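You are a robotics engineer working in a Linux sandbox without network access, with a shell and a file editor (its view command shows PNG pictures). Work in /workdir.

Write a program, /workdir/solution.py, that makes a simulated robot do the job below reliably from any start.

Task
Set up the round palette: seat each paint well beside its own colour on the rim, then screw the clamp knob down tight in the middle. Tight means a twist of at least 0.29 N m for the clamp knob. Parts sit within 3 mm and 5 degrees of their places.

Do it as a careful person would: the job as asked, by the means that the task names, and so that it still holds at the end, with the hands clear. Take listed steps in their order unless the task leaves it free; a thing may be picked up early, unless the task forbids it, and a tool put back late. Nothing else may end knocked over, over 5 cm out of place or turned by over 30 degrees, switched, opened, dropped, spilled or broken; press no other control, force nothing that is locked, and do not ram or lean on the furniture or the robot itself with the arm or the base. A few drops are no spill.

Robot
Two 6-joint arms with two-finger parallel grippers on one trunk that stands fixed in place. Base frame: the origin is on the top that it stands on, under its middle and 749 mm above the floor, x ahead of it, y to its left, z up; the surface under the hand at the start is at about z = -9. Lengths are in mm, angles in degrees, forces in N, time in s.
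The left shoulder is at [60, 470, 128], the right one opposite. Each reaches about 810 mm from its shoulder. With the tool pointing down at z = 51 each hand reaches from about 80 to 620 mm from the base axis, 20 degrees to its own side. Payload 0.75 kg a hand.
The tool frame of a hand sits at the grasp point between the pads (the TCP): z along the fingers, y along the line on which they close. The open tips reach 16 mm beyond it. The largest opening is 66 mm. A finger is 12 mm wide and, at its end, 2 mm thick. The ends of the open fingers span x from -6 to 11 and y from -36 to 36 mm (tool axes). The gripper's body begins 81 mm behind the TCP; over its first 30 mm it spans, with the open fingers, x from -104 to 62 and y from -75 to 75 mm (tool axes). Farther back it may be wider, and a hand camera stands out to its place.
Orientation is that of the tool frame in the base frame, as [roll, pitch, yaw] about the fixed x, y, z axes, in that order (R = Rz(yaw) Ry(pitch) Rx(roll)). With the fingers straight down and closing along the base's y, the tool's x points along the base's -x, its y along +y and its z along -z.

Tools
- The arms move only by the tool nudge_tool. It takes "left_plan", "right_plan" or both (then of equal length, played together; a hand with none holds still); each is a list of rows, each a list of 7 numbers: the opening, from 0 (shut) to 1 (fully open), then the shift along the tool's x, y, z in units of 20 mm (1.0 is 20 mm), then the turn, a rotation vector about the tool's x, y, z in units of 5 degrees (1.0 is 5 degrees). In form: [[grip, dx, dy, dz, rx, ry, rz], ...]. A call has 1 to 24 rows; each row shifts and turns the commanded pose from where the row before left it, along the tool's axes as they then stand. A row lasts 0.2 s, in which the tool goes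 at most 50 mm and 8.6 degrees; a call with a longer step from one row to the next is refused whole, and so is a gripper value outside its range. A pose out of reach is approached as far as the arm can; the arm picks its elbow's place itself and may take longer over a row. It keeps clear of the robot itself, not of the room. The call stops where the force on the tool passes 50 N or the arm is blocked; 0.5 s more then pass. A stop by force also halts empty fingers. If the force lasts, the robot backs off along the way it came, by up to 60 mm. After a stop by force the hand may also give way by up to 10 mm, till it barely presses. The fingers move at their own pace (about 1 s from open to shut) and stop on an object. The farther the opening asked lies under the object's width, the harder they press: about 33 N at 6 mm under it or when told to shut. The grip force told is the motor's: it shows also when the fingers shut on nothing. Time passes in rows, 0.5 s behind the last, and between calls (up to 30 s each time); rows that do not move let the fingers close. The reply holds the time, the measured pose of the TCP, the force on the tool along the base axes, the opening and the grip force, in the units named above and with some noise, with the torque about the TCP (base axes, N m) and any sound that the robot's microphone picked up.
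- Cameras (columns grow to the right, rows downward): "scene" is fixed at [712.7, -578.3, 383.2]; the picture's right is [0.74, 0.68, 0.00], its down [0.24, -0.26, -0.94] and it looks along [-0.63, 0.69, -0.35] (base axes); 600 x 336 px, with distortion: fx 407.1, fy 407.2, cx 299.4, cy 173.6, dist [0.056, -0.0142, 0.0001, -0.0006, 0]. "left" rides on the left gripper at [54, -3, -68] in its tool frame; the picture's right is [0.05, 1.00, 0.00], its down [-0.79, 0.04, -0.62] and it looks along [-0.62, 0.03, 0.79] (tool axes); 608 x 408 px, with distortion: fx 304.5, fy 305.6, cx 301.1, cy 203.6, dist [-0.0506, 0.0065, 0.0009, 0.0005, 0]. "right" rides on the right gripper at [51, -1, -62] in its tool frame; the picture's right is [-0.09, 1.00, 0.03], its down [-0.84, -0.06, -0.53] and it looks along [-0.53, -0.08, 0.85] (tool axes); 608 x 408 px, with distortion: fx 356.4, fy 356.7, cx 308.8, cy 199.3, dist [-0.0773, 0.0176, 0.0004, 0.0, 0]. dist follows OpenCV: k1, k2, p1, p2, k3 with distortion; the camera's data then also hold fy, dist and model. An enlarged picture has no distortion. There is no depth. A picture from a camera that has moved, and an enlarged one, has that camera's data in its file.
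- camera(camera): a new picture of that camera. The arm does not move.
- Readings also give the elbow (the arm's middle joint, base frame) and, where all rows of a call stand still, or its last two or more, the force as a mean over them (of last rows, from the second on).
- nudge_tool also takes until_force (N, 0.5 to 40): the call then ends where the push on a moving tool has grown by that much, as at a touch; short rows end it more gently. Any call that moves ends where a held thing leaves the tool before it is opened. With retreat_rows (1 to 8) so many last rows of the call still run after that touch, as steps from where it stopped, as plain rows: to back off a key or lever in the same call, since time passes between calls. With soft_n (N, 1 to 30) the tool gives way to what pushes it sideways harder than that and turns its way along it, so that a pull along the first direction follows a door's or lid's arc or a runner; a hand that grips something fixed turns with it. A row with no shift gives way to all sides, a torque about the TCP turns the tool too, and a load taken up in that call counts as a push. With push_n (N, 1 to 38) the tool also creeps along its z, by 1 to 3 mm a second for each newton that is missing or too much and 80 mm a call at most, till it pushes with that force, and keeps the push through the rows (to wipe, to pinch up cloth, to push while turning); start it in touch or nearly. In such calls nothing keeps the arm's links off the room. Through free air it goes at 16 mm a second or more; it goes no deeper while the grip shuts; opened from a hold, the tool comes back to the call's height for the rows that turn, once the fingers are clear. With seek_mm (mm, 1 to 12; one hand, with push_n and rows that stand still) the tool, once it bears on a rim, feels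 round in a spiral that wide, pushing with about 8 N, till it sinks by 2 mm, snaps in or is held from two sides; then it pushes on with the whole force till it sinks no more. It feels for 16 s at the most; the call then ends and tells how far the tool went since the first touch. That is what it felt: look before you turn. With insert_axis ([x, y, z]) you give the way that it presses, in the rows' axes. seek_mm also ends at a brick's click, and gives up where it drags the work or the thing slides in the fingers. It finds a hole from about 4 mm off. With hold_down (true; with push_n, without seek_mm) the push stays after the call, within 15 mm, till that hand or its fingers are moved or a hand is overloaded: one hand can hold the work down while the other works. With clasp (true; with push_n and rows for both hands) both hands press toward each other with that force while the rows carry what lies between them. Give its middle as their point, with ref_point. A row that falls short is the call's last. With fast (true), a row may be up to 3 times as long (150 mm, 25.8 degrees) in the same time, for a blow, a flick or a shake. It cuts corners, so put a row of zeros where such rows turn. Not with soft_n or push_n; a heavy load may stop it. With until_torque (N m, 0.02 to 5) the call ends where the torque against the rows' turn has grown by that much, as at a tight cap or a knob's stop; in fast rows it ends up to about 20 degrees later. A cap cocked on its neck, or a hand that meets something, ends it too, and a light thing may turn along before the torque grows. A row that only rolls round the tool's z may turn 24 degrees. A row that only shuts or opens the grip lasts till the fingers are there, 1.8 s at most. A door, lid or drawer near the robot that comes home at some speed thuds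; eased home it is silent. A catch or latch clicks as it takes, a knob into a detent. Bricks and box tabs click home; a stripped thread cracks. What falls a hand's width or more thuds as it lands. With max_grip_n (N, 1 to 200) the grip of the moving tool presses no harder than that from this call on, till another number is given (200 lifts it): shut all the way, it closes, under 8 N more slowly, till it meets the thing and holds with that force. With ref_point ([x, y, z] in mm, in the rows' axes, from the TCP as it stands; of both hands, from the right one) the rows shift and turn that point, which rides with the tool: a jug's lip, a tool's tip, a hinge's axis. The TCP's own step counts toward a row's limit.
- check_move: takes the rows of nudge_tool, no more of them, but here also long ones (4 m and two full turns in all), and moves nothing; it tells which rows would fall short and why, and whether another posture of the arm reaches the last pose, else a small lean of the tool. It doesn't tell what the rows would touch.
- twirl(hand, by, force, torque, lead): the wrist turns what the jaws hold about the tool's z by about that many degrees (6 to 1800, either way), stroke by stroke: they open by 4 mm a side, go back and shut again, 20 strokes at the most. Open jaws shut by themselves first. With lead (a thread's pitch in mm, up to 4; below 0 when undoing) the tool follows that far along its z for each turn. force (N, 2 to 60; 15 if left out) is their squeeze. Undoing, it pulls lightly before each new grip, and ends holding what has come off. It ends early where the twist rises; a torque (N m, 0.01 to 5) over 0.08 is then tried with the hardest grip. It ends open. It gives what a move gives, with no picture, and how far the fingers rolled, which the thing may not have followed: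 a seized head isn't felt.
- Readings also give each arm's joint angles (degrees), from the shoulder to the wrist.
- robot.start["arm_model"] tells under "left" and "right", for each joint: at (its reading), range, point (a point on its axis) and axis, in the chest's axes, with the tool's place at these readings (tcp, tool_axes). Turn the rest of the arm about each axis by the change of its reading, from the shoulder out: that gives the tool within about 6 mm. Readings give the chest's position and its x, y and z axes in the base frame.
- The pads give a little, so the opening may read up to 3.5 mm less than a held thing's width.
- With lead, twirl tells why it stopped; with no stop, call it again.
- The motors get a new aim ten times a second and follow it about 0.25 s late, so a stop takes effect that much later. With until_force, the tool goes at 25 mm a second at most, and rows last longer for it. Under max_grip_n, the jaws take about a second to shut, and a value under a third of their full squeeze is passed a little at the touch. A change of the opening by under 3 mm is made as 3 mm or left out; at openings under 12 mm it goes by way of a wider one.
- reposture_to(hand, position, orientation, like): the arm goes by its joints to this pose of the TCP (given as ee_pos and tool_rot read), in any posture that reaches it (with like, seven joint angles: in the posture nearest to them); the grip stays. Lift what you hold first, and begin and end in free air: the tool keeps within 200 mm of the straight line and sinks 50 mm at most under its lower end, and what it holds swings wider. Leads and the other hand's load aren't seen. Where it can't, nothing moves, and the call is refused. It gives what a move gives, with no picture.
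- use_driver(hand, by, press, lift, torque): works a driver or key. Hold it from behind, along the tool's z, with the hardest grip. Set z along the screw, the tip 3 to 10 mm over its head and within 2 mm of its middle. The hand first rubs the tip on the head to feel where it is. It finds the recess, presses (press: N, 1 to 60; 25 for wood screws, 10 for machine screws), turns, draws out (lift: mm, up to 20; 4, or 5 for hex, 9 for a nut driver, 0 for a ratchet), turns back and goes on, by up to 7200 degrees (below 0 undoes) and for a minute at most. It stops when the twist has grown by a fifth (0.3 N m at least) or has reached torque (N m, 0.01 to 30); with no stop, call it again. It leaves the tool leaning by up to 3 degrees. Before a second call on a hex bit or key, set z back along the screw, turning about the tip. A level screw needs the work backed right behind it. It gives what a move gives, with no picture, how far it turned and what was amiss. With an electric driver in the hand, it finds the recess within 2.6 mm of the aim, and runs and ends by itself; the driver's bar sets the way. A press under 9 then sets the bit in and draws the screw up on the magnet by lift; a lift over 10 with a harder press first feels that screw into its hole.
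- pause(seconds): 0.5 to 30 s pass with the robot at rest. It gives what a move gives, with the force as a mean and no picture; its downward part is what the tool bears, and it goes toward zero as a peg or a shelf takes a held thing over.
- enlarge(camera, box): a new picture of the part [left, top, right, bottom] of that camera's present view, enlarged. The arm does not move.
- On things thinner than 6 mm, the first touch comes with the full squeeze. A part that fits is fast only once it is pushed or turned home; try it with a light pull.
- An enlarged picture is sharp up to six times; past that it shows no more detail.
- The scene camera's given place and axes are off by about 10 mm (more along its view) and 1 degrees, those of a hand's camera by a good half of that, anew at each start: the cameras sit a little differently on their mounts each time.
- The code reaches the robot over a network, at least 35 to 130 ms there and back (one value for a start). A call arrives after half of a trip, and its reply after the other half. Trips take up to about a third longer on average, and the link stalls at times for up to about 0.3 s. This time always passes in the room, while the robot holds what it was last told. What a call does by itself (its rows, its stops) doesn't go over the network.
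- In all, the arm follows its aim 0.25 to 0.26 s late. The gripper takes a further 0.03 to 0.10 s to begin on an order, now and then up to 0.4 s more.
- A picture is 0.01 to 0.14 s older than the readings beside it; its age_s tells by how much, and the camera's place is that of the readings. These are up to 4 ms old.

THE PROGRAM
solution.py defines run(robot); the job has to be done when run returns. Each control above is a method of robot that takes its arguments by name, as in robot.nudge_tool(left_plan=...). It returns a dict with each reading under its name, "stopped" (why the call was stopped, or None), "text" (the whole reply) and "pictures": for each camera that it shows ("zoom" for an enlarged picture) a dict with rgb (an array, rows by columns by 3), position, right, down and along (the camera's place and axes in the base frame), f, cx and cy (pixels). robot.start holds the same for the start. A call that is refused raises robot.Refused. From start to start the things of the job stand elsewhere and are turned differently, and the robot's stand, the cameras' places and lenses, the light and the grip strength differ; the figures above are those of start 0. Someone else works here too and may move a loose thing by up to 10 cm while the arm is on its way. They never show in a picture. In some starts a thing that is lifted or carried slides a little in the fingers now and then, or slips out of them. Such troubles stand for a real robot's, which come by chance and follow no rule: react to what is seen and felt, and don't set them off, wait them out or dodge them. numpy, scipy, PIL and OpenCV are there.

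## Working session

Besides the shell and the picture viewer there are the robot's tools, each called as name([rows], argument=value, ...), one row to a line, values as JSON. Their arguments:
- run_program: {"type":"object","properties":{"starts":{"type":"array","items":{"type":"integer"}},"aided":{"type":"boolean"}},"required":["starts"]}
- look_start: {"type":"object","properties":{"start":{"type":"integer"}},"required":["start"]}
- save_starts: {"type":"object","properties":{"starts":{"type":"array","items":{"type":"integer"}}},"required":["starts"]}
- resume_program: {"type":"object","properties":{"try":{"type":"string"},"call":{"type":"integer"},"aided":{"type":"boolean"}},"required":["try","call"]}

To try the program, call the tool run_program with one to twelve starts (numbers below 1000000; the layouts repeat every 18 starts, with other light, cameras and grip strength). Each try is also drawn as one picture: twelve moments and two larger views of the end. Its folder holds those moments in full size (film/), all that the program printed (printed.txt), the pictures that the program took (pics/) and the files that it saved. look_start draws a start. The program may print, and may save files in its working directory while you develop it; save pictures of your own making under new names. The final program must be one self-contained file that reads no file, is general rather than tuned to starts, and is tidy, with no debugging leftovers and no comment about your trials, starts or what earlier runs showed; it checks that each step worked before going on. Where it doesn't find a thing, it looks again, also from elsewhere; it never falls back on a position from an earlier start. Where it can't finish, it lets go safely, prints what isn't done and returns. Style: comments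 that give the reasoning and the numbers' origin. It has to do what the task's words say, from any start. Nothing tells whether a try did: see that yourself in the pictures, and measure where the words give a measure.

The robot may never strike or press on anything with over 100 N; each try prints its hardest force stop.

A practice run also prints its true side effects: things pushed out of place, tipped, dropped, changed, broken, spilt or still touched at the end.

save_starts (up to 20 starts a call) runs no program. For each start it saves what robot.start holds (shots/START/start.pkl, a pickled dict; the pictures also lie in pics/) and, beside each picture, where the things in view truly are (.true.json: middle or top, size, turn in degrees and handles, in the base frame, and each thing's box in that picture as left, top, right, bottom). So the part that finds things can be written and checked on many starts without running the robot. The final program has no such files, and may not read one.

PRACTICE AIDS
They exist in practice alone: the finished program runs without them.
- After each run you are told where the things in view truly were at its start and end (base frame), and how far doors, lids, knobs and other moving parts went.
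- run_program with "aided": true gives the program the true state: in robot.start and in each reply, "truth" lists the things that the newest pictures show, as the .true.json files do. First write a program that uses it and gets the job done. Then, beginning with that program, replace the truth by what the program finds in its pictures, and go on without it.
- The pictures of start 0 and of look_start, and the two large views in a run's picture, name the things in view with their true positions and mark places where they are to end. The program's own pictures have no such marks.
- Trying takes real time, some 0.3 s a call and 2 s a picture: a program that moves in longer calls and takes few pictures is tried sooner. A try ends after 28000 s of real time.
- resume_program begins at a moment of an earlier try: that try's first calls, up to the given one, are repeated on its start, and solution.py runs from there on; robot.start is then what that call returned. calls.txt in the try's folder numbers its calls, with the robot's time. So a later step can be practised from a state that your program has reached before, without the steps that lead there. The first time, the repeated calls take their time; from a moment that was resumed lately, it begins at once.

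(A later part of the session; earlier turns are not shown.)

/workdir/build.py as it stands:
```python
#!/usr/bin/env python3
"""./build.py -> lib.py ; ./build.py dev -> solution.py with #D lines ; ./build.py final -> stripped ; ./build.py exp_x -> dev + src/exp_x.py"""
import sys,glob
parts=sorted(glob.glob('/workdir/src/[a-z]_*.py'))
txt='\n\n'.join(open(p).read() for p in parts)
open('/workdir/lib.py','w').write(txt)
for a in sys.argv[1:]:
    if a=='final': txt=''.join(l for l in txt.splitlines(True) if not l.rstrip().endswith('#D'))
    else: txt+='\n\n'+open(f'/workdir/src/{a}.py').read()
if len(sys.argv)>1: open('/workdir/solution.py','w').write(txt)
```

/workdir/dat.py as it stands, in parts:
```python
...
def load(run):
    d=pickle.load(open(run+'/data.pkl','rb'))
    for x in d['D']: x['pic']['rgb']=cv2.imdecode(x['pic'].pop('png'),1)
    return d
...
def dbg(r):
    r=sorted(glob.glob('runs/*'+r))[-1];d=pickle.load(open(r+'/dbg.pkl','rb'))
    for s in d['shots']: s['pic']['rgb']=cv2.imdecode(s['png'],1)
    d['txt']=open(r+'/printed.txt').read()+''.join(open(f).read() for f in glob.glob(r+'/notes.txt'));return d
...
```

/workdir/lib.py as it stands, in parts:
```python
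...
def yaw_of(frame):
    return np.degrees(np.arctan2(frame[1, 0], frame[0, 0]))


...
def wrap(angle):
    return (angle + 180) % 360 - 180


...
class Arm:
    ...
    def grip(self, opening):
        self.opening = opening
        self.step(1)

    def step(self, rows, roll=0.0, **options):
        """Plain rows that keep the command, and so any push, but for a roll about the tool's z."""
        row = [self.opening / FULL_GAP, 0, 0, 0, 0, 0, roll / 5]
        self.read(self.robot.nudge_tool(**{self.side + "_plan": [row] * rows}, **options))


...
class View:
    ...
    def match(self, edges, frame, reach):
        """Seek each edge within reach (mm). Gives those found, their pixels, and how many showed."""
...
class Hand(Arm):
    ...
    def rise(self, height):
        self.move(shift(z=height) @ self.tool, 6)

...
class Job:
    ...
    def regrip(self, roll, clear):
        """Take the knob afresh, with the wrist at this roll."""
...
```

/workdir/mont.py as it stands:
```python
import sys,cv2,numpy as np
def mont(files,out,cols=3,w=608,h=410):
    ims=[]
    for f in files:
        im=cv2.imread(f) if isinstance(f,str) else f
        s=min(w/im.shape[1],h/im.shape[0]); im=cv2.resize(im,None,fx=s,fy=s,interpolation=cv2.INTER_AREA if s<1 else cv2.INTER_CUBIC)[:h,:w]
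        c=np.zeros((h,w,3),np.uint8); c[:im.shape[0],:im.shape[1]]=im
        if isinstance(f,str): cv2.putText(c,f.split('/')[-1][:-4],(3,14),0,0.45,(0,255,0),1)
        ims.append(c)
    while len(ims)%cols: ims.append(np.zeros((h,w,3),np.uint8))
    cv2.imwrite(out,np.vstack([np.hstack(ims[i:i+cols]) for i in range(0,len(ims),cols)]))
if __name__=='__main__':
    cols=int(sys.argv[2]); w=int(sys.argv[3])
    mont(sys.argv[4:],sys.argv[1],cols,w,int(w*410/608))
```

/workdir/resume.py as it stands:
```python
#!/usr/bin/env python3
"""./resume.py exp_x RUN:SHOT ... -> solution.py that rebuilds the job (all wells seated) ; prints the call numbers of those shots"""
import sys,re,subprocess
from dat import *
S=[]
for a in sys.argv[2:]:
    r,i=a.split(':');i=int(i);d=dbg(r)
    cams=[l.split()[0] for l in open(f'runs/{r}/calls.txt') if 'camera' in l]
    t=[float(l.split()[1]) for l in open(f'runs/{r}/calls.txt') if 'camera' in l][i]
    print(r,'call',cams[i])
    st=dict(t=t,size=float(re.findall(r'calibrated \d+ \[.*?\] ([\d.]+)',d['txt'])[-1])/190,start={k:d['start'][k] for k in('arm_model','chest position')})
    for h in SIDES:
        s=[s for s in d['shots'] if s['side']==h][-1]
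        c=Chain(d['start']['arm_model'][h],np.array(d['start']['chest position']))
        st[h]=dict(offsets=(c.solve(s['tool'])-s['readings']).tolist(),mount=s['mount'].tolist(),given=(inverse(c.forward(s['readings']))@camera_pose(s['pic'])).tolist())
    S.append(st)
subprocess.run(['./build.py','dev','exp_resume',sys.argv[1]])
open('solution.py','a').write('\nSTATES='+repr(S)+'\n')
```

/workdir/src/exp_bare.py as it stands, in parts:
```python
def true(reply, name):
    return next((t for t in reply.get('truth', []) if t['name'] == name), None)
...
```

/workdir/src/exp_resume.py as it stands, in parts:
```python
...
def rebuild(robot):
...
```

resume_program(try="024_start13", call=387, aided=true)

```text
start 13: the program ran to its end; ended at 599 s after 11 calls; force stops 0; side effects: wheel base is still touched; picture: runs/040_start13/film.png
truly, at the start (base frame, mm): round palette middle [287.0, 23.0, 22.0], turned -99.0 degrees; scarlet paint well middle [264.0, 218.0, 15.0], turned -156.0 degrees; gamboge paint well middle [279.0, 309.0, 15.0], turned 96.0 degrees; lemon yellow paint well middle [549.0, -120.0, 9.0], turned -129.0 degrees; phthalo blue paint well middle [364.0, -251.0, 15.0], turned -46.0 degrees; ultramarine paint well middle [270.0, -209.0, 15.0], turned 21.0 degrees; permanent rose paint well middle [367.0, 213.0, 15.0], turned 44.0 degrees; clamp knob middle [276.0, -396.0, 10.0], turned -82.0 degrees; well tray middle [311.0, 262.0, 5.0], turned -86.0 degrees; knob tray middle [350.0, -200.0, 5.0], turned -84.0 degrees
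truly, at the end (base frame, mm): round palette middle [291.0, 25.0, 22.0], turned -102.0 degrees; scarlet paint well middle [323.0, -5.0, 25.0], turned -132.0 degrees; gamboge paint well middle [281.0, -18.0, 25.0], turned 168.0 degrees; lemon yellow paint well middle [248.0, 11.0, 25.0], turned 109.0 degrees; phthalo blue paint well middle [257.0, 55.0, 25.0], turned 48.0 degrees; ultramarine paint well middle [300.0, 69.0, 25.0], turned -12.0 degrees; permanent rose paint well middle [333.0, 39.0, 25.0], turned -72.0 degrees; clamp knob middle [291.0, 25.0, 48.0], turned 131.0 degrees; well tray middle [311.0, 262.0, 5.0], turned -86.0 degrees; knob tray middle [350.0, -200.0, 5.0], turned -84.0 degrees
```

```bash
cd /workdir && ./resume.py exp_clear 024_start13:95
```

```text
024_start13 call 387
```

resume_program(try="024_start13", call=387, aided=true)

```text
start 13: the program ran to its end; ended at 599 s after 11 calls; force stops 0; side effects: wheel base is still touched; picture: runs/041_start13/film.png
truly, at the start (base frame, mm): round palette middle [287.0, 23.0, 22.0], turned -99.0 degrees; scarlet paint well middle [264.0, 218.0, 15.0], turned -156.0 degrees; gamboge paint well middle [279.0, 309.0, 15.0], turned 96.0 degrees; lemon yellow paint well middle [549.0, -120.0, 9.0], turned -129.0 degrees; phthalo blue paint well middle [364.0, -251.0, 15.0], turned -46.0 degrees; ultramarine paint well middle [270.0, -209.0, 15.0], turned 21.0 degrees; permanent rose paint well middle [367.0, 213.0, 15.0], turned 44.0 degrees; clamp knob middle [276.0, -396.0, 10.0], turned -82.0 degrees; well tray middle [311.0, 262.0, 5.0], turned -86.0 degrees; knob tray middle [350.0, -200.0, 5.0], turned -84.0 degrees
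truly, at the end (base frame, mm): round palette middle [291.0, 25.0, 22.0], turned -102.0 degrees; scarlet paint well middle [323.0, -5.0, 25.0], turned -132.0 degrees; gamboge paint well middle [281.0, -18.0, 25.0], turned 168.0 degrees; lemon yellow paint well middle [248.0, 11.0, 25.0], turned 109.0 degrees; phthalo blue paint well middle [257.0, 55.0, 25.0], turned 48.0 degrees; ultramarine paint well middle [300.0, 69.0, 25.0], turned -12.0 degrees; permanent rose paint well middle [333.0, 39.0, 25.0], turned -72.0 degrees; clamp knob middle [291.0, 25.0, 48.0], turned 131.0 degrees; well tray middle [311.0, 262.0, 5.0], turned -86.0 degrees; knob tray middle [350.0, -200.0, 5.0], turned -84.0 degrees
```

```bash
cd /workdir && cat runs/041_start13/notes.txt
```

```text
[-1] away 7.25 roll now 132.97
[-1] 130 every row is in reach
[-1] 90 every row is in reach
[-1] 45 every row is in reach
[-1] 0 right hand would fall short: row 21, 22, 23, 24 (row 21: the arm would meet the other arm; short by 4.0 mm and 0.0 degrees; no clear posture reaches the last pose from here; it does with the tool turned by [12.0, -9.0, -1.0] degrees about the base axes)
[-1] -45 every row is in reach
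[-1] -90 every row is in reach
```

```bash
cd /workdir
for r in 031_start9 033_start9; do echo == $r; cut -c1-250 runs/$r/notes.txt | head -60; done; ls runs | tail -30
```

```text
== 031_start9
[0]   palette [-1.0 -0.3 -1.1 -0.4  0.4 -0.1] 0.72 0.52
[0]   knob [ 0.3  0.0 -9.2] 0.93 0.94 164.93
[0]   regrip left 27.50 [ 0.1 -3.2  4.9] 9.21
[0] gripped [-15.4  -1.0  -0.0   4.0  75.0   5.0]
[0] pushed [-15.4  -2.0  -0.0  -2.0  75.0  30.6]
[0] tighten
[0]    tool  -14  -11   -9   -7   -4   -2    0    3    5    8   10   13   15   18   20   23   25   28   30   33   35   38
[0]    knob   -1    2    4    6    7    9   11   13   14   16   18   21   22   24   26   28   30   31   32   34   35   36
[0]     pal   -0   -0   -0   -0   -0   -0   -0   -0   -0   -0   -0   -0   -0   -0   -0   -0   -0   -0   -0   -0   -0   -0
[0]   twist   24   34   40   40   41   53   54   65   66   65   68   62   63   65   77   63   68   76   83   73   74   74
[0]     gap   75   75   75   75   75   75   75   75   75   75   75   75   75   75   75   75   78   78   78   78   78   78
[0]      fz   26   27   30   30   29   30   31   29   30   32   32   30   32   29   31   30   30   29   32   32   32   32
[0] still
[0]    tool   39   39   39   39   39   39   39   39
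[0]    knob   37   37   38   38   38   38   38   38
[0]     pal   -0   -0   -0   -0   -0   -0   -0   -0
[0]   twist   32   35   28   28   17   16   31   23
[0]     gap   82   82   82   82   82   82   82   82
[0]      fz   32   32   29   33   32   30   29   27
[0] opened [39.3 37.0 -0.0  1.0 19.0  0.0]
[0] risen
[0]    tool   39   39   39   39   39   39   39   39   39   39   39   39   39   39   39   39
[0]    knob   35   35   35   34   34   33   33   32   32   32   31   31   31   31   31   30
[0]     pal   -0   -0   -0   -0   -0   -0   -0   -0   -0   -0   -0   -0   -0   -0   -0   -0
[0]   twist   12   12   11   11    9   11   12    8   10   14   10   10    9    8    9   10
[0]     gap   19   19   19   19   19   19   19   19   19   19   19   19   19   19   19   19
[0]      fz   -4   -4   -5   -5   -5   -4   -4   -6   -4   -5   -5   -5   -4   -4   -5   -5
[0] paused [39.2 24.0 -0.0 11.0 19.0 -4.0]
[0] paused [39.2 16.0 -0.0 12.0 19.0 -4.0]
[0] paused [39.2 10.0 -0.0 12.0 19.0 -3.7]
== 033_start9
[0]   palette [-1.0 -0.3 -1.1 -0.4  0.4 -0.1] 0.72 0.52
[0]   knob [ 0.3  0.0 -9.2] 0.93 0.94 164.93
[0]   regrip left 27.50 [ 0.1 -3.2  4.9] 9.21
[0] gripped [-15.4  -1.0  -0.0   4.0  75.0   5.0]
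[0] tighten
[0]    tool  -12   -7   -2    3    8   13   17   22   28   33   38   43
[0]    knob    1    5    8   11   13   16   18   21   24   26   27   29
[0]     pal   -0   -0   -0   -0   -0   -0   -0   -0   -0   -0   -0   -0
[0]   twist   33   45   56   67   78   69   87   84   64   64   70   86
[0]     gap   75   75   75   75   75   78   78   82   82   78   78   72
[0]      fz   29   28   30   30   31   30   32   32   29   35   35   31
[0] holder off [44.5 30.0 -0.0 -3.0 59.0 -4.0]
[0] paused [44.5 30.0 -0.0  0.0 59.0 -4.2]
[0] paused [44.5 30.0 -0.0 -1.0 59.0 -4.4]
[0] paused [44.5 30.0 -0.0 -2.0 59.0 -3.4]
[0] paused [44.5 30.0 -0.0 -1.0 59.0 -4.4]
[0] paused [44.5 30.0 -0.0 -2.0 59.0 -4.0]
[0] paused [44.5 30.0 -0.0 -1.0 59.0 -4.1]
[0] paused [44.5 30.0 -0.0 -2.0 59.0 -5.0]
021_start17
021_start2
022_start13
022_start2
022_start7
022_start9
023_start13
023_start9
024_start13
024_start2
024_start7
024_start9
025_start7
026_start2
027_start7
028_start2
029_start2
030_start9
031_start9
032_start2
032_start9
033_start9
034_start9
035_start9
036_start9
037_start9
038_start9
039_start13
040_start13
041_start13
```

```bash
cd /workdir && for r in 032_start9 035_start9 036_start9 038_start9; do echo == $r; grep -vE "palette|held|spot|well|mount|  K " runs/$r/notes.txt | cut -c1-200 | tail -32; done
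```

```text
== 032_start9
[27]   stroke -157.99 27.50 0.09 [ 2.0 -8.6 -0.8] None
[27] TRUE -168.00 [35.0, 57.0] [-7.0, 41.0]
[28]   knob [ 0.7  0.0 -5.6] 0.98 0.78 -14.85
[28]   regrip left 27.50 [-0.2 -0.2  3.0] 5.58
[28]   stroke -157.54 27.50 0.09 [ 0.6 -3.0 -5.7] None
[28] TRUE -114.00 [34.0, 56.0] [-7.0, 41.0]
[29]   knob [ 0.8  0.0 -6.7] 0.96 0.80 -15.12
[29]   regrip left 27.80 [-1.1  0.3  1.6] 6.69
[29]   stroke -157.34 27.80 0.10 [-0.2 -4.5 -2.8] None
[29] TRUE -57.00 [32.0, 55.0] [-7.0, 41.0]
[30]   knob [ 0.7  0.1 -7.6] 0.96 0.79 -18.66
[30]   regrip left 28.20 [-0.5 -1.0  4.1] 7.60
[30]   stroke -158.00 28.20 0.08 [ 3.0 -7.7 -0.2] None
[30] TRUE -4.00 [31.0, 54.0] [-7.0, 41.0]
[31]   knob [ 0.6  0.1 -8.7] 0.96 0.77 -19.24
[31]   regrip left 27.80 [-2.0  7.7  1.1] 8.74
[31] TRUE -225.00 [31.0, 53.0] [-7.0, 41.0]
[32]   knob [ 0.7  0.0 -9.5] 0.96 0.80 -18.96
[32]   regrip left 27.50 [-1.9  1.4  0.4] 9.54
[32] TRUE -225.00 [31.0, 53.0] [-7.0, 41.0]
[33]   knob [ 0.3  0.1 -9.3] 0.96 0.78 -22.61
[33]   regrip left 27.80 [-0.9 -0.4  1.4] 9.27
[33] tighten
[33]    tool    1    5    6    8   11   13   15   18   20   22
[33]    knob    1    4    5    5    5    5    5    5    5    5
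[33]     pal   -0   -0   -0    1    3    5    7    9   11   12
[33]   twist   38   26   78   92   91   99   99  101  100   96
[33]      fz   28   30   29   28   28   27   26   24   25   26
[34]   knob [ 0.6  0.0 -9.5] 0.98 0.76 -34.39
[34] TRUE -230.00 [31.0, 53.0] [-7.0, 41.0]
[34] paused [24.1  5.0 12.0  1.0 -5.2]
[34] paused [24.1  5.0 12.0  1.0 -5.3]
== 035_start9
[0] t [-159.8 -156.0    1.0   16.0   75.0   29.6]
[0] t [-158.8 -155.0    1.0   16.0   75.0   26.7]
[0] t [-157.8 -154.0    1.0   18.0   75.0   25.8]
[0] t [-156.9 -153.0    1.0   22.0   75.0   26.4]
[0] t [-156.3 -152.0    1.0   26.0   75.0   28.6]
[0] t [-155.2 -151.0    1.0   27.0   75.0   29.5]
[0] t [-154.2 -150.0    1.0   30.0   75.0   29.9]
[0] t [-153.2 -149.0    1.0   34.0   75.0   30.1]
[0] t [-152.2 -148.0    1.0   35.0   75.0   29.7]
[0] t [-151.2 -147.0    1.0   33.0   75.0   29.4]
[0] t [-150.2 -146.0    1.0   33.0   75.0   30.7]
[0] t [-149.3 -145.0    1.0   33.0   75.0   30.2]
[0] t [-148.4 -144.0    1.0   37.0   75.0   29.2]
[0] t [-147.5 -143.0    1.0   37.0   75.0   29.6]
[0] t [-146.5 -142.0    1.0   34.0   75.0   30.0]
[0] t [-145.5 -141.0    1.0   40.0   75.0   30.6]
[0] t [-144.4 -140.0    1.0   36.0   75.0   29.2]
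[0] t [-143.3 -139.0    1.0   36.0   75.0   29.3]
[0] t [-142.0 -138.0    1.0   29.0   75.0   27.6]
[0] t [-141.2 -137.0    1.0   40.0   75.0   29.4]
[0] t [-139.9 -136.0    1.0   32.0   75.0   28.2]
[0] t [-139.0 -135.0    1.0   32.0   75.0   26.8]
[0] t [-138.6 -135.0    1.0   59.0   75.0   28.9]
[0] t [-137.8 -135.0    1.0   72.0   75.0   28.3]
[0] undo
[0]    tool -138 -139 -141 -143 -145 -147 -149 -151
[0]    knob -135 -136 -138 -140 -142 -144 -146 -148
[0]     pal    1    1    1    1    1    1    1    1
[0]   twist    6  -26  -30  -30  -28  -28  -28  -22
[0]     gap   75   75   75   75   75   75   75   75
[0]      fz   28   30   28   28   29   29   28   28
[0] end [-152.0 -148.0    1.0    2.0   59.0   -5.2]
== 036_start9
[0]   knob [ 0.8  0.1 -8.7] 0.98 0.80 160.80
[0]   regrip left 27.80 [-0.7  4.8  2.3] 8.65
[0] near [-0.5  1.0 -0.0 10.0 78.0  2.9]
[0] tighten
[0]    tool    1    3    5    8    9   12   13   16   17   20   21   23   25   27   29   31   33   35   37   39   41   43   45   46   48   51   53   55   57   59   61   63   65   67   69   71
[0]    knob    3    5    7    9   11   13   15   17   19   21   22   24   26   28   30   32   34   36   38   40   42   43   45   45   46   46   46   46   45   46   45   46   46   46   46   46
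[0]     pal   -0   -0   -0   -0   -0   -0   -0   -0   -0   -0    1    1    1    1    1    1    1    1    1    1    1    1    1    2    3    4    5    6    7    7    8    8    8    8    8    8
[0]   twist   12   16   11   12    7    9   10    6   13   16   19   15   18   21   19   21   29   28   26   29   32   31   54   53   51   53   47   49   53   51   44   44   41   36   31   26
[0]     gap   78   78   78   78   78   78   78   78   78   78   78   78   78   78   78   75   75   75   78   78   78   78   78   78   78   78   78   82   82   82   82   82   82   82   78   78
[0]      fz    1    1    1    1    1    1    1    2    0    3    2    2    2    2    2    2    3    2    6    5    5    5    6    6    4    6    3    5    5    4    3    3    3    2    2    2
== 038_start9
[2]   twist   70   69   77   61   62   67   65   75   91   95   94   73
[2]     gap   75   78   78   78   82   82   78   72   72   72   72   62
[2]      fz   30   31   31   33   31   34   33   30   34   36   36   37
[3]   knob [ 0.5  0.4 -9.8] 0.98 0.78 167.42
[3]   regrip left 28.20 [-0.3 -2.4  3.8] 9.76
[3] gripped [-15.1  41.0  -3.0  -2.0  82.0   1.3]
[3] tighten
[3]    tool  -11   -6   -1    3    8   14   19   24   28   33   38   44
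[3]    knob   38   37   39   40   42   43   43   44   44   45   47   48
[3]     pal   -3   -3   -3   -3   -3   -3   -3   -3   -3   -3   -3   -3
[3]   twist   13   32   56   67   72   48   48   42   65   78   80   60
[3]     gap   78   75   75   78   78   82   78   78   75   75   75   78
[3]      fz   11   11   10   12    8   10   13   11   12   14   15   14
[4]   knob [ 0.4  0.4 -9.7] 0.90 0.86 166.04
[4]   regrip left 28.20 [-0.3 -1.3  2.0] 9.67
[4] gripped [-15.3  40.0  -1.0   2.0  82.0   0.5]
[4] tighten
[4]    tool  -12   -6   -2    3    8   13   18   23   26   30   34   40
[4]    knob   38   39   39   41   42   43   44   45   44   45   45   45
[4]     pal   -1   -1   -1   -1   -1   -1   -1   -1   -1    1    5   10
[4]   twist   46   31   69   85   77   74   86   77  -19   36   50   48
[4]     gap   82   78   75   78   78   82   82   78   72   72   72   72
[4]      fz   40   39   40   39   41   41   42   44    4   -1    4    3
[5]   knob [  0.0   0.4 -10.1] 0.90 0.91 153.84
[5]   regrip left 27.50 [-2.5  7.0  1.8] 10.08
[5] undo
[5]    tool   41   36   31   26   21   15   11    6    0   -4  -10  -14
[5]    knob   42   41   39   37   36   34   33   30   29   27   25   22
[5]     pal   10    8    6    3   -1   -4   -7  -10  -13  -16  -19  -21
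[5]   twist  -33  -37  -30  -38  -29  -37  -39  -31  -25  -47  -30  -47
[5]     gap   75   75   75   75   75   75   75   75   75   75   75   75
[5]      fz    2   -1    2    2    1    3    0    0    1    3    3    3
```

```bash
cd /workdir && cat > /tmp/ph.py <<'EOF'
import pickle,sys,numpy as np
for r in sys.argv[1:]:
    d=pickle.load(open(f'/workdir/runs/{r}/dbg.pkl','rb'))
    out=[]
    for n,k,o,i in d['log']:
        t={x['name']:x for x in o.get('truth',[])}
        if 'clamp knob' in t and 'round palette' in t and n=='nudge_tool':
            side='left' if 'left_plan' in k else 'right'
            out.append(((t['round palette']['yaw']-t['clamp knob']['yaw'])%360,o[side+'_wrist_torque'][2]))
    print(r,' '.join('%d:%d'%(a,b*100) for a,b in out[-45:]))
EOF
python3 /tmp/ph.py 032_start9 035_start9 031_start9 033_start9 032_start2 029_start2 028_start2 027_start7; python3 - <<'EOF'
import pickle
d=pickle.load(open('/workdir/runs/033_start9/dbg.pkl','rb'))
print([x for x in d['log'][-1][2]['truth'] if x['name'] in('clamp knob','round palette')])
EOF
```

```text
032_start9 57:-4 57:-8 57:9 57:5 57:-9 237:13 4:8 4:-2 4:3 4:-8 4:-8 4:12 4:1 4:6 184:12 225:-15 225:-9 225:2 225:-11 225:-6 225:-10 225:9 225:4 225:-30 225:1 225:-11 225:8 225:-1 225:-6 225:-3 225:10 226:38 229:26 230:78 230:92 230:91 230:99 230:99 230:101 230:100 230:96 230:10 230:4 230:1 230:1
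035_start9 215:28 215:34 216:27 216:35 217:31 217:33 218:35 218:33 219:36 219:33 220:35 220:37 221:35 221:37 222:37 222:34 223:35 223:40 224:37 224:36 225:37 225:36 226:33 226:28 227:38 227:40 228:32 228:32 229:30 229:32 229:60 229:59 229:83 229:72 229:6 228:-26 226:-30 224:-30 222:-28 220:-28 218:-28 216:-22 216:-6 216:2 216:2
031_start9 260:65 261:66 263:65 265:68 268:62 269:63 271:65 273:77 275:63 277:68 278:76 279:83 281:73 282:74 283:74 284:32 284:35 285:28 285:28 285:17 285:16 285:31 285:23 284:-1 284:1 283:12 282:12 282:12 282:11 281:11 281:9 280:11 280:12 279:8 279:10 279:14 278:10 278:10 278:9 278:8 278:9 277:10 271:11 263:12 257:12
033_start9 247:6 247:5 247:-12 247:-5 247:-11 247:-2 246:4 245:-9 248:33 252:45 255:56 258:67 260:78 263:69 265:87 268:84 271:64 273:64 274:70 276:86 278:30 278:-2 277:1 277:0 277:-3 277:0 277:-1 277:-2 277:-1 277:-2 277:-1 277:-2
032_start2 95:8 95:12 95:-8 95:-9 95:12 95:5 95:12 207:30 211:15 211:9 211:-2 211:-9 211:-10 211:-1 211:7 211:8 210:-40 210:-3 210:-18 210:-8 210:9 210:10 210:9 211:-24 211:-9 211:1 211:10 211:11 211:-10 210:-9 210:-7 210:31 210:20 210:14 210:40 211:55 211:61 211:71 211:61 211:62 211:53 211:17 211:-1 211:-1 211:-3
029_start2 220:36 222:32 223:34 225:31 226:33 226:31 227:30 229:45 230:43 232:40 233:48 234:49 236:39 237:50 238:42 240:53 241:66 243:55 244:72 246:65 248:80 250:77 252:89 254:72 256:78 257:57 258:55 258:19 257:20 257:16 256:-4 256:3 256:3 255:34 255:7 255:3 254:9 254:14 254:27 253:-8 253:26 253:22 252:18 252:9 252:0
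028_start2 214:10 214:10 214:10 214:-8 214:-9 214:-7 214:-11 212:-28 209:-21 207:-24 204:-18 202:-18 199:-19 197:-21 194:-17 191:-17 189:-21 186:-21 184:-17 182:-18 179:-19 177:-16 174:-14 171:-13 169:-11 166:-13 163:-12 161:-12 158:-12
027_start7 54:11 57:13 59:11 62:12 64:19 66:28 69:40 71:63 71:75 72:77 72:80 73:78 73:76 73:74 73:61 73:86 74:88 74:94 75:105 75:102 76:114 76:109 77:99 77:-21 76:-59 73:-19 71:-19 68:-17 66:-13 63:-14 61:-12 58:-8 56:-13 53:-11 51:-11 48:-10 46:-11 43:-9 41:-12 38:-11 36:-13 34:-11 31:-14 29:-10 26:-12
[{'name': 'round palette', 'centre': [175.0, 40.0, 17.0], 'size': [187.0, 187.0, 47.0], 'yaw': 105.0, 'tilt': 0, 'foot_top_z': [-7.0, 41.0]}, {'name': 'clamp knob', 'centre': [175.0, 40.0, 42.0], 'size': [51.0, 51.0, 23.0], 'yaw': -172.0, 'tilt': 0, 'foot_top_z': [31.0, 53.0]}]
```

```bash
cd /workdir && cat > /tmp/ph2.py <<'EOF'
import pickle,sys,numpy as np
for r in sys.argv[1:]:
    d=pickle.load(open(f'/workdir/runs/{r}/dbg.pkl','rb'))
    last=None
    print(r)
    for n,k,o,i in d['log']:
        t={x['name']:x for x in o.get('truth',[])}
        if 'clamp knob' in t and 'round palette' in t and n=='nudge_tool':
            kk,p=t['clamp knob'],t['round palette']
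            if np.hypot(*(np.array(kk['centre'][:2])-p['centre'][:2]))>5: continue
            s=(int((p['yaw']-kk['yaw'])%360),kk['foot_top_z'],kk['centre'][2])
            if last is None or abs(s[0]-last[0])>3 or s[1:]!=last[1:]: print('  ',i,s,kk['tilt'],p['foot_top_z'],kk['yaw']); last=s
EOF
python3 /tmp/ph2.py 032_start9 032_start2; for s in 9 2 7; do grep -nE " K |stroke" runs/024_start$s/notes.txt | head -7; done; grep -n calibrated runs/024_start*/notes.txt | cut -c1-150
```

```text
032_start9
   21 (114, [44.0, 68.0], 56.0) 1 [-7.0, 41.0] -8.0
   22 (113, [49.0, 72.0], 60.0) 1 [-7.0, 41.0] -7.0
   23 (113, [45.0, 68.0], 56.0) 1 [-7.0, 41.0] -7.0
   24 (113, [40.0, 64.0], 52.0) 1 [-7.0, 41.0] -7.0
   25 (107, [37.0, 60.0], 49.0) 0 [-7.0, 41.0] -1.0
   26 (272, [37.0, 59.0], 48.0) 0 [-7.0, 41.0] -166.0
   27 (92, [36.0, 59.0], 47.0) 0 [-7.0, 41.0] 14.0
   27 (219, [36.0, 58.0], 47.0) 0 [-7.0, 41.0] -114.0
   28 (40, [35.0, 58.0], 46.0) 0 [-7.0, 41.0] 65.0
   28 (168, [35.0, 57.0], 46.0) 0 [-7.0, 41.0] -63.0
   29 (347, [34.0, 57.0], 45.0) 0 [-7.0, 41.0] 118.0
   29 (114, [34.0, 56.0], 45.0) 0 [-7.0, 41.0] -9.0
   30 (294, [33.0, 56.0], 44.0) 0 [-7.0, 41.0] 171.0
   30 (57, [32.0, 55.0], 44.0) 0 [-7.0, 41.0] 44.0
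   31 (237, [32.0, 55.0], 43.0) 0 [-7.0, 41.0] -136.0
   31 (4, [31.0, 54.0], 43.0) 0 [-7.0, 41.0] 97.0
   32 (184, [31.0, 53.0], 42.0) 0 [-7.0, 41.0] -83.0
   32 (225, [31.0, 53.0], 42.0) 0 [-7.0, 41.0] -124.0
   34 (229, [31.0, 53.0], 42.0) 0 [-7.0, 41.0] -131.0
032_start2
   21 (30, [35.0, 59.0], 47.0) 2 [-9.0, 36.0] -114.0
   22 (30, [40.0, 62.0], 51.0) 0 [-9.0, 36.0] -114.0
   23 (30, [39.0, 61.0], 50.0) 1 [-9.0, 36.0] -114.0
   24 (30, [36.0, 58.0], 47.0) 1 [-9.0, 36.0] -114.0
   25 (36, [33.0, 54.0], 44.0) 0 [-9.0, 36.0] -118.0
   26 (141, [33.0, 54.0], 43.0) 0 [-9.0, 36.0] 137.0
   27 (318, [32.0, 54.0], 43.0) 0 [-9.0, 36.0] -42.0
   27 (76, [32.0, 53.0], 42.0) 0 [-9.0, 36.0] -169.0
   28 (241, [31.0, 53.0], 42.0) 0 [-9.0, 36.0] 19.0
   28 (12, [31.0, 52.0], 41.0) 0 [-9.0, 36.0] -116.0
   29 (186, [30.0, 52.0], 41.0) 0 [-9.0, 36.0] 64.0
   29 (304, [30.0, 51.0], 41.0) 0 [-9.0, 36.0] -63.0
   30 (121, [29.0, 51.0], 40.0) 0 [-9.0, 36.0] 117.0
   30 (242, [29.0, 50.0], 40.0) 0 [-9.0, 36.0] -11.0
   31 (48, [28.0, 50.0], 39.0) 0 [-9.0, 37.0] 178.0
   31 (170, [28.0, 49.0], 39.0) 0 [-9.0, 36.0] 43.0
   32 (347, [27.0, 49.0], 38.0) 0 [-9.0, 36.0] -137.0
   32 (95, [27.0, 48.0], 38.0) 0 [-9.0, 36.0] 95.0
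   33 (207, [27.0, 48.0], 37.0) 0 [-9.0, 36.0] -79.0
   33 (211, [27.0, 48.0], 37.0) 0 [-9.0, 36.0] 174.0
189:[84]   K 0 8 [-3.2 -0.7  9.5] 0.55 [ 0.5  0.8 -4.3]
192:[85]   K 0 3 [-1.6  0.5  4.2] 0.55 [ 2.0 -2.8  1.8]
195:[86]   K 0 -4 [-1.0 -0.0  0.1] 0.38 [ 1.0 -1.0  8.7]
198:[87]   K seek [-0.3  0.8 -3.5] stopped in row 2 (left hand): it sank and bears again, or is held from two sides; the commanded pose is now the measured one
199:[87]   stroke -165.56 28.20 0.08 [  1.3 -11.7  -9.6] None
203:[88]   stroke -157.75 27.50 0.10 [ 1.0 -6.6 -1.6] None
207:[89]   stroke -157.36 27.50 0.07 [ 1.7 -8.9  1.1] None
168:[76]   K 0 8 [-2.5  0.3  6.4] 0.13 [ 4.3  8.2 -2.3]
171:[77]   K 0 3 [-2.5 -1.0  3.4] 0.37 [ 4.9 11.9 -1.7]
174:[78]   K 0 -4 [ 1.9 -0.4 -2.4] 0.29 [0.7 4.9 4.8]
175:[78]   stroke 101.33 25.80 0.15 [ -5.2 -18.2  -5.0] None
179:[79]   stroke -157.44 26.20 0.14 [ 6.6 -9.7  0.3] None
183:[80]   stroke -157.91 25.80 0.14 [ 4.5 -9.1  0.7] None
187:[81]   stroke -157.96 26.20 0.13 [ 5.5 -8.0 -1.3] None
177:[99]   K 0 8 [-2.0 -0.4  7.4] 0.05 [ 4.5 12.7 -1.4]
180:[100]   K 0 3 [-0.6  0.5  3.8] 0.13 [ 5.4 14.3 -0.8]
183:[101]   K 0 -4 [ 0.1 -0.1 -2.4] 0.23 [2.9 6.0 5.5]
184:[101]   stroke 166.67 30.00 0.18 [ 4.5  8.5 -4.9] None
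188:[102]   stroke 157.75 29.70 0.14 [ 3.3 10.9  1.7] None
192:[103]   stroke 157.01 29.70 0.12 [ 6.8 13.4 -2.2] None
196:[104]   stroke 157.76 30.00 0.07 [ 3.5  7.8 -2.3] None
runs/024_start13/notes.txt:3:[17] calibrated 8 [285.2  18.7  21.7   0.0   0.0  20.6] 192.53 0.43 [-0.4  0.1 -0.1  2.2  0.0 -0.0] [ 1.6  0.1 -0.0 -4.5 
runs/024_start2/notes.txt:3:[17] calibrated 8 [275.0  62.3  16.9   0.0   0.0 -23.9] 175.77 0.41 [ 0.9 -0.0 -0.1 -0.9 -1.1  1.1] [ 0.2 -0.1 -0.2 -0.1 -
runs/024_start7/notes.txt:3:[17] calibrated 8 [166.8   5.8  24.1   0.0   0.0 -47.3] 178.74 10.82 [  9.7   0.5   2.2  -1.9  -3.7 -22.7] [ 5.4 -1.7  5.6
runs/024_start7/notes.txt:4:[35] calibrated 8 [243.1  28.3  17.8   0.0   0.0 -13.9] 199.39 0.67 [-0.1  0.6  0.0 -1.0 -0.9  0.4] [ 0.7  0.5 -0.1 -1.3 -
runs/024_start9/notes.txt:3:[17] calibrated 8 [176.0  40.1  16.6   0.0   0.0 -14.1] 186.98 0.50 [ 0.9 -0.4 -0.1 -0.4 -1.2  2.2] [-0.1 -0.2 -0.0 -0.0  
```

```bash
cd /workdir && cat > /tmp/ph3.py <<'EOF'
import sys; sys.path.insert(0,'/workdir')
import pickle,json,glob,re
from dat import *
for r in sys.argv[1:]:
    s=r.split('start')[1]
    d=dbg(r)
    tr={}
    for f in glob.glob(f'/workdir/shots/{s}/**/*.true.json',recursive=True):
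        j=json.load(open(f))
        for t in (j if isinstance(j,list) else j.get('things',[])): tr[t['name']]=t
    txt=d['txt'].splitlines()
    i0=[i for i,l in enumerate(txt) if '== the clamp knob' in l][-1]
    g=int(re.match(r'\[(\d+)\]',next(l for l in txt[i0:] if ' held ' in l))[1])
    m=int(re.match(r'\[(\d+)\]',[l for l in txt[i0:] if '  K ' in l][-1])[1])
    pal=float(next(l for l in txt[i0:] if '  knob ' in l).split()[-1])
    y=lambda i: yaw_of(d['shots'][i]['tool'])
    ky=tr['clamp knob']['yaw']+y(m)-y(g)
    p0=tr['round palette']['yaw']
    py=p0+((pal-p0+30)%60-30)
    print(r,'knob0',tr['clamp knob']['yaw'],'at mouth',round(wrap(ky)),'pal',p0,round(py),'rel',round((py-ky)%360), [l for l in txt if '== the clamp' in l])
EOF
python3 /tmp/ph3.py 032_start9 024_start9 032_start2 024_start2 024_start7 024_start13 | cut -c1-200
```

```text
032_start9 knob0 32.0 at mouth -14 pal 106.0 106 rel 120 ['[17] == the clamp knob left 0.11 [ 1.7 -1.0 26.1] lean 0.00 pocket None spare 373.01 138.12']
024_start9 knob0 32.0 at mouth -14 pal 106.0 105 rel 119 ['[79] == the clamp knob left 0.11 [ 1.7 -1.0 26.1] lean 0.00 pocket None spare 372.71 137.71']
032_start2 knob0 21.0 at mouth -115 pal -84.0 -83 rel 33 ['[17] == the clamp knob right 26.02 [ 1.2  0.7 26.8] lean 12.00 pocket None spare 370.94 57.50']
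024_start2 knob0 21.0 at mouth -114 pal -84.0 -84 rel 30 ['[71] == the clamp knob right 26.02 [ 1.2  0.7 26.8] lean 12.00 pocket None spare 370.66 59.57']
024_start7 knob0 -89.0 at mouth -89 pal -74.0 -74 rel 15 ['[89] == the clamp knob right 0.36 [ 1.0  1.7 26.5] lean 0.00 pocket None spare 342.78 54.38', '[94] == the clamp knob right 0.29 [ 1.0  1.7 2
024_start13 knob0 -82.0 at mouth -36 pal -99.0 -98 rel 298 ['[78] == the clamp knob right 0.39 [ 1.7  1.0 26.3] lean 0.00 pocket None spare 356.57 46.09']
```

```bash
cd /workdir && cat > /tmp/ph4.py <<'EOF'
import pickle,sys,numpy as np
for r in sys.argv[1:]:
    d=pickle.load(open(f'/workdir/runs/{r}/dbg.pkl','rb'))
    last=None;out=[]
    for n,k,o,i in d['log']:
        t={x['name']:x for x in o.get('truth',[])}
        if 'clamp knob' in t and 'round palette' in t and n=='nudge_tool':
            kk,p=t['clamp knob'],t['round palette']
            if np.hypot(*(np.array(kk['centre'][:2])-p['centre'][:2]))>5: continue
            a=int((p['yaw']-kk['yaw'])%360); s='%d/%d/%d'%(kk['foot_top_z'][0],kk['centre'][2],kk['foot_top_z'][1])
            if last!=s: out.append([s,a,a]); last=s
            else: out[-1][2]=a
    print(r,' '.join('%s[%d..%d]'%tuple(o) for o in out[-14:]))
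    print('   sounds',{str(o.get(k)) for n,_,o,i in d['log'] for k in o if 'sound' in k or 'heard' in k})
EOF
python3 /tmp/ph4.py 034_start9 035_start9 036_start9 037_start9 038_start9 030_start9 031_start9 026_start2 028_start2 029_start2 025_start7 027_start7; head -3 runs/036_start9/calls.txt; grep -c . runs/03[2-7]_start9/calls.txt; python3 -c "
import pickle
d=pickle.load(open('/workdir/runs/024_start9/dbg.pkl','rb'))
print({k for n,_,o,i in d['log'] for k in o})
print({(i,o[k]) for n,_,o,i in d['log'] for k in o if 'ound' in k or 'hear' in k})"
```

```text
034_start9 31/43/54[4..4] 31/42/53[203..179] 31/42/54[171..149]
   sounds set()
035_start9 31/43/54[4..4] 31/42/53[203..216]
   sounds set()
036_start9 31/43/54[4..4] 31/42/53[185..230]
   sounds set()
037_start9 31/43/54[21..20] 31/42/53[197..264]
   sounds set()
038_start9 31/42/53[247..269]
   sounds set()
030_start9 31/42/53[247..306]
   sounds set()
031_start9 31/42/53[247..257]
   sounds set()
026_start2 27/37/48[214..191]
   sounds set()
028_start2 27/37/48[214..158]
   sounds set()
029_start2 27/37/48[214..252]
   sounds set()
025_start7 33/45/57[50..50]
   sounds set()
027_start7 33/45/57[50..26]
   sounds set()
1 0.1 s check_move
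2 2.8 s nudge_tool
3 2.9 s check_move
runs/032_start9/calls.txt:181
runs/033_start9/calls.txt:445
runs/034_start9/calls.txt:173
runs/035_start9/calls.txt:217
runs/036_start9/calls.txt:193
runs/037_start9/calls.txt:411
{'left_tool_rot', 'right_ee_pos', 'stopped in row 8 (left hand)', 'the left tool went since the first touch', 'right_grasp_force', "right joints allow a turn about the tool's z of", 'right_mean force', 'left_ft_force', 'stopped', "left joints allow a turn about the tool's z of", 'left_elbow', 'right_tool_rot', 'every row is in reach', 'time_s', 'right_finger_gap', 'chest position', 'right_wrist_torque', 'stopped in row 2 (left hand)', 'left_wrist_torque', 'right_elbow', 'left_joint angles', 'right_ft_force', 'chest axes', 'right_joint angles', 'left hand would fall short', 'left_grasp_force', 'left_ee_pos', 'text', 'left_finger_gap', 'left_mean force'}
set()
```

```bash
cd /workdir && cat > src/exp_phase.py <<'EOF'
def _run(robot):
    job = rebuild(robot); hand, sc = job.hand, job.scene
    job.regrip(-150, 3)
    hand.step(8, roll=15)
    for _ in range(36):
        hand.step(1, roll=4)
EOF
awk '$0~/camera/{n++; if($1==359) print "shot",n-1}' runs/024_start9/calls.txt; ./resume.py exp_phase 024_start9:$(awk '$0~/camera/{n++; if($1==359) print n-1}' runs/024_start9/calls.txt); python3 - <<'EOF'
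import pickle,glob,re
for f in sorted(glob.glob('/workdir/runs/0[1-3]*/dbg.pkl')):
    try: d=pickle.load(open(f,'rb'))
    except Exception: continue
    for n,_,o,i in d.get('log',[]):
        m=re.findall(r'.*(?:crack|thud|click|sound|microph|heard).*',o.get('text',''))
        if m: print(f,i,m)
EOF
```

```text
shot 93
024_start9 call 359
```

resume_program(try="024_start9", call=359, aided=true)

```text
start 9: the program ran to its end; ended at 577 s after 49 calls; force stops 0; side effects: wheel knob is still touched; picture: runs/042_start9/film.png
truly, at the start (base frame, mm): round palette middle [176.0, 40.0, 17.0], turned 106.0 degrees; scarlet paint well middle [90.0, 200.0, 10.0], turned 40.0 degrees; gamboge paint well middle [304.0, -137.0, 10.0], turned -31.0 degrees; lemon yellow paint well middle [148.0, 322.0, 10.0], turned -2.0 degrees; phthalo blue paint well middle [16.0, -94.0, 4.0], turned -82.0 degrees; ultramarine paint well middle [224.0, -240.0, 10.0], turned 140.0 degrees; permanent rose paint well middle [196.0, 221.0, 10.0], turned -137.0 degrees; clamp knob middle [219.0, 340.0, 11.0], turned 32.0 degrees; well tray middle [240.0, -196.0, 0.0], turned 91.0 degrees; knob tray middle [139.0, 265.0, 0.0], turned 99.0 degrees
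truly, at the end (base frame, mm): round palette middle [177.0, 38.0, 17.0], turned 93.0 degrees; scarlet paint well middle [138.0, 58.0, 20.0], turned 63.0 degrees; gamboge paint well middle [175.0, 81.0, 20.0], turned 3.0 degrees; lemon yellow paint well middle [214.0, 61.0, 20.0], turned -57.0 degrees; phthalo blue paint well middle [215.0, 17.0, 20.0], turned -117.0 degrees; ultramarine paint well middle [179.0, -5.0, 20.0], turned -177.0 degrees; permanent rose paint well middle [141.0, 15.0, 20.0], turned 123.0 degrees; clamp knob middle [177.0, 38.0, 42.0], turned -169.0 degrees; knob tray middle [139.0, 265.0, 0.0], turned 99.0 degrees; well tray middle [240.0, -196.0, 0.0], turned 91.0 degrees
```

```bash
cd /workdir && python3 /tmp/ph4.py 042_start9; python3 /tmp/ph.py 042_start9 037_start9 036_start9
```

```text
042_start9 31/43/54[21..20] 31/42/54[138..182] 31/42/53[186..262]
   sounds set()
042_start9 21:-13 21:-6 21:1 21:2 21:8 20:-5 138:15 142:11 146:12 150:12 154:17 158:13 162:11 165:12 170:13 174:10 178:5 182:9 186:14 190:12 194:12 198:10 202:9 205:19 210:10 214:13 218:11 222:11 226:10 229:18 233:13 237:15 241:17 245:23 248:20 250:31 252:34 254:36 256:44 258:43 259:44 260:45 262:34
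037_start9 21:-10 21:-14 21:2 21:-3 21:7 20:4 197:8 195:5 195:3 197:14 199:14 201:16 202:14 205:8 207:12 209:11 211:13 213:14 214:11 217:14 219:12 221:14 223:10 225:11 226:15 229:13 230:18 233:14 234:11 236:16 239:16 240:16 242:17 244:26 246:22 247:31 249:27 251:30 252:38 254:39 256:47 258:50 260:57 262:60 264:54
036_start9 4:-13 4:-14 4:-8 4:6 4:12 4:-12 4:-9 185:6 185:10 187:12 189:16 191:11 193:12 195:7 197:9 199:10 201:6 203:13 205:16 206:19 208:15 210:18 212:21 214:19 216:21 218:28 220:28 222:26 224:28 226:32 227:31 229:54 229:53 230:51 230:53 230:47 230:49 229:53 230:51 229:44 230:44 230:41 230:36 230:31 230:26
```

```bash
cd /workdir
cat > src/exp_phase.py <<'EOF'
def _run(robot):
    job = rebuild(robot); hand, sc = job.hand, job.scene
    job.regrip(-100, 3)
    hand.step(12, roll=15)
    hand.step(8, roll=-10)
    hand.grip(60); hand.rise(90)
EOF
./resume.py exp_phase 024_start9:93
```

```text
024_start9 call 359
```

resume_program(try="024_start9", call=359, aided=true)

```text
start 9: the program ran to its end; ended at 559 s after 16 calls; force stops 0; side effects: wheel knob was turned back after it was tightened; picture: runs/043_start9/film.png
truly, at the start (base frame, mm): round palette middle [176.0, 40.0, 17.0], turned 106.0 degrees; scarlet paint well middle [90.0, 200.0, 10.0], turned 40.0 degrees; gamboge paint well middle [304.0, -137.0, 10.0], turned -31.0 degrees; lemon yellow paint well middle [148.0, 322.0, 10.0], turned -2.0 degrees; phthalo blue paint well middle [16.0, -94.0, 4.0], turned -82.0 degrees; ultramarine paint well middle [224.0, -240.0, 10.0], turned 140.0 degrees; permanent rose paint well middle [196.0, 221.0, 10.0], turned -137.0 degrees; clamp knob middle [219.0, 340.0, 11.0], turned 32.0 degrees; well tray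 middle [240.0, -196.0, 0.0], turned 91.0 degrees; knob tray middle [139.0, 265.0, 0.0], turned 99.0 degrees
truly, at the end (base frame, mm): round palette middle [175.0, 40.0, 17.0], turned 105.0 degrees; scarlet paint well middle [133.0, 50.0, 20.0], turned 75.0 degrees; gamboge paint well middle [164.0, 81.0, 20.0], turned 15.0 degrees; lemon yellow paint well middle [206.0, 70.0, 20.0], turned -44.0 degrees; phthalo blue paint well middle [217.0, 28.0, 20.0], turned -105.0 degrees; ultramarine paint well middle [186.0, -1.0, 20.0], turned -165.0 degrees; permanent rose paint well middle [145.0, 9.0, 20.0], turned 136.0 degrees; clamp knob middle [175.0, 40.0, 42.0], turned -16.0 degrees; knob tray middle [139.0, 265.0, 0.0], turned 99.0 degrees; well tray middle [240.0, -196.0, 0.0], turned 91.0 degrees
```

```bash
cd /workdir && python3 /tmp/ph.py 043_start9
```

```text
043_start9 21:-13 21:-6 21:12 21:12 21:-9 21:-8 200:15 121:-12 121:4 121:-8
```

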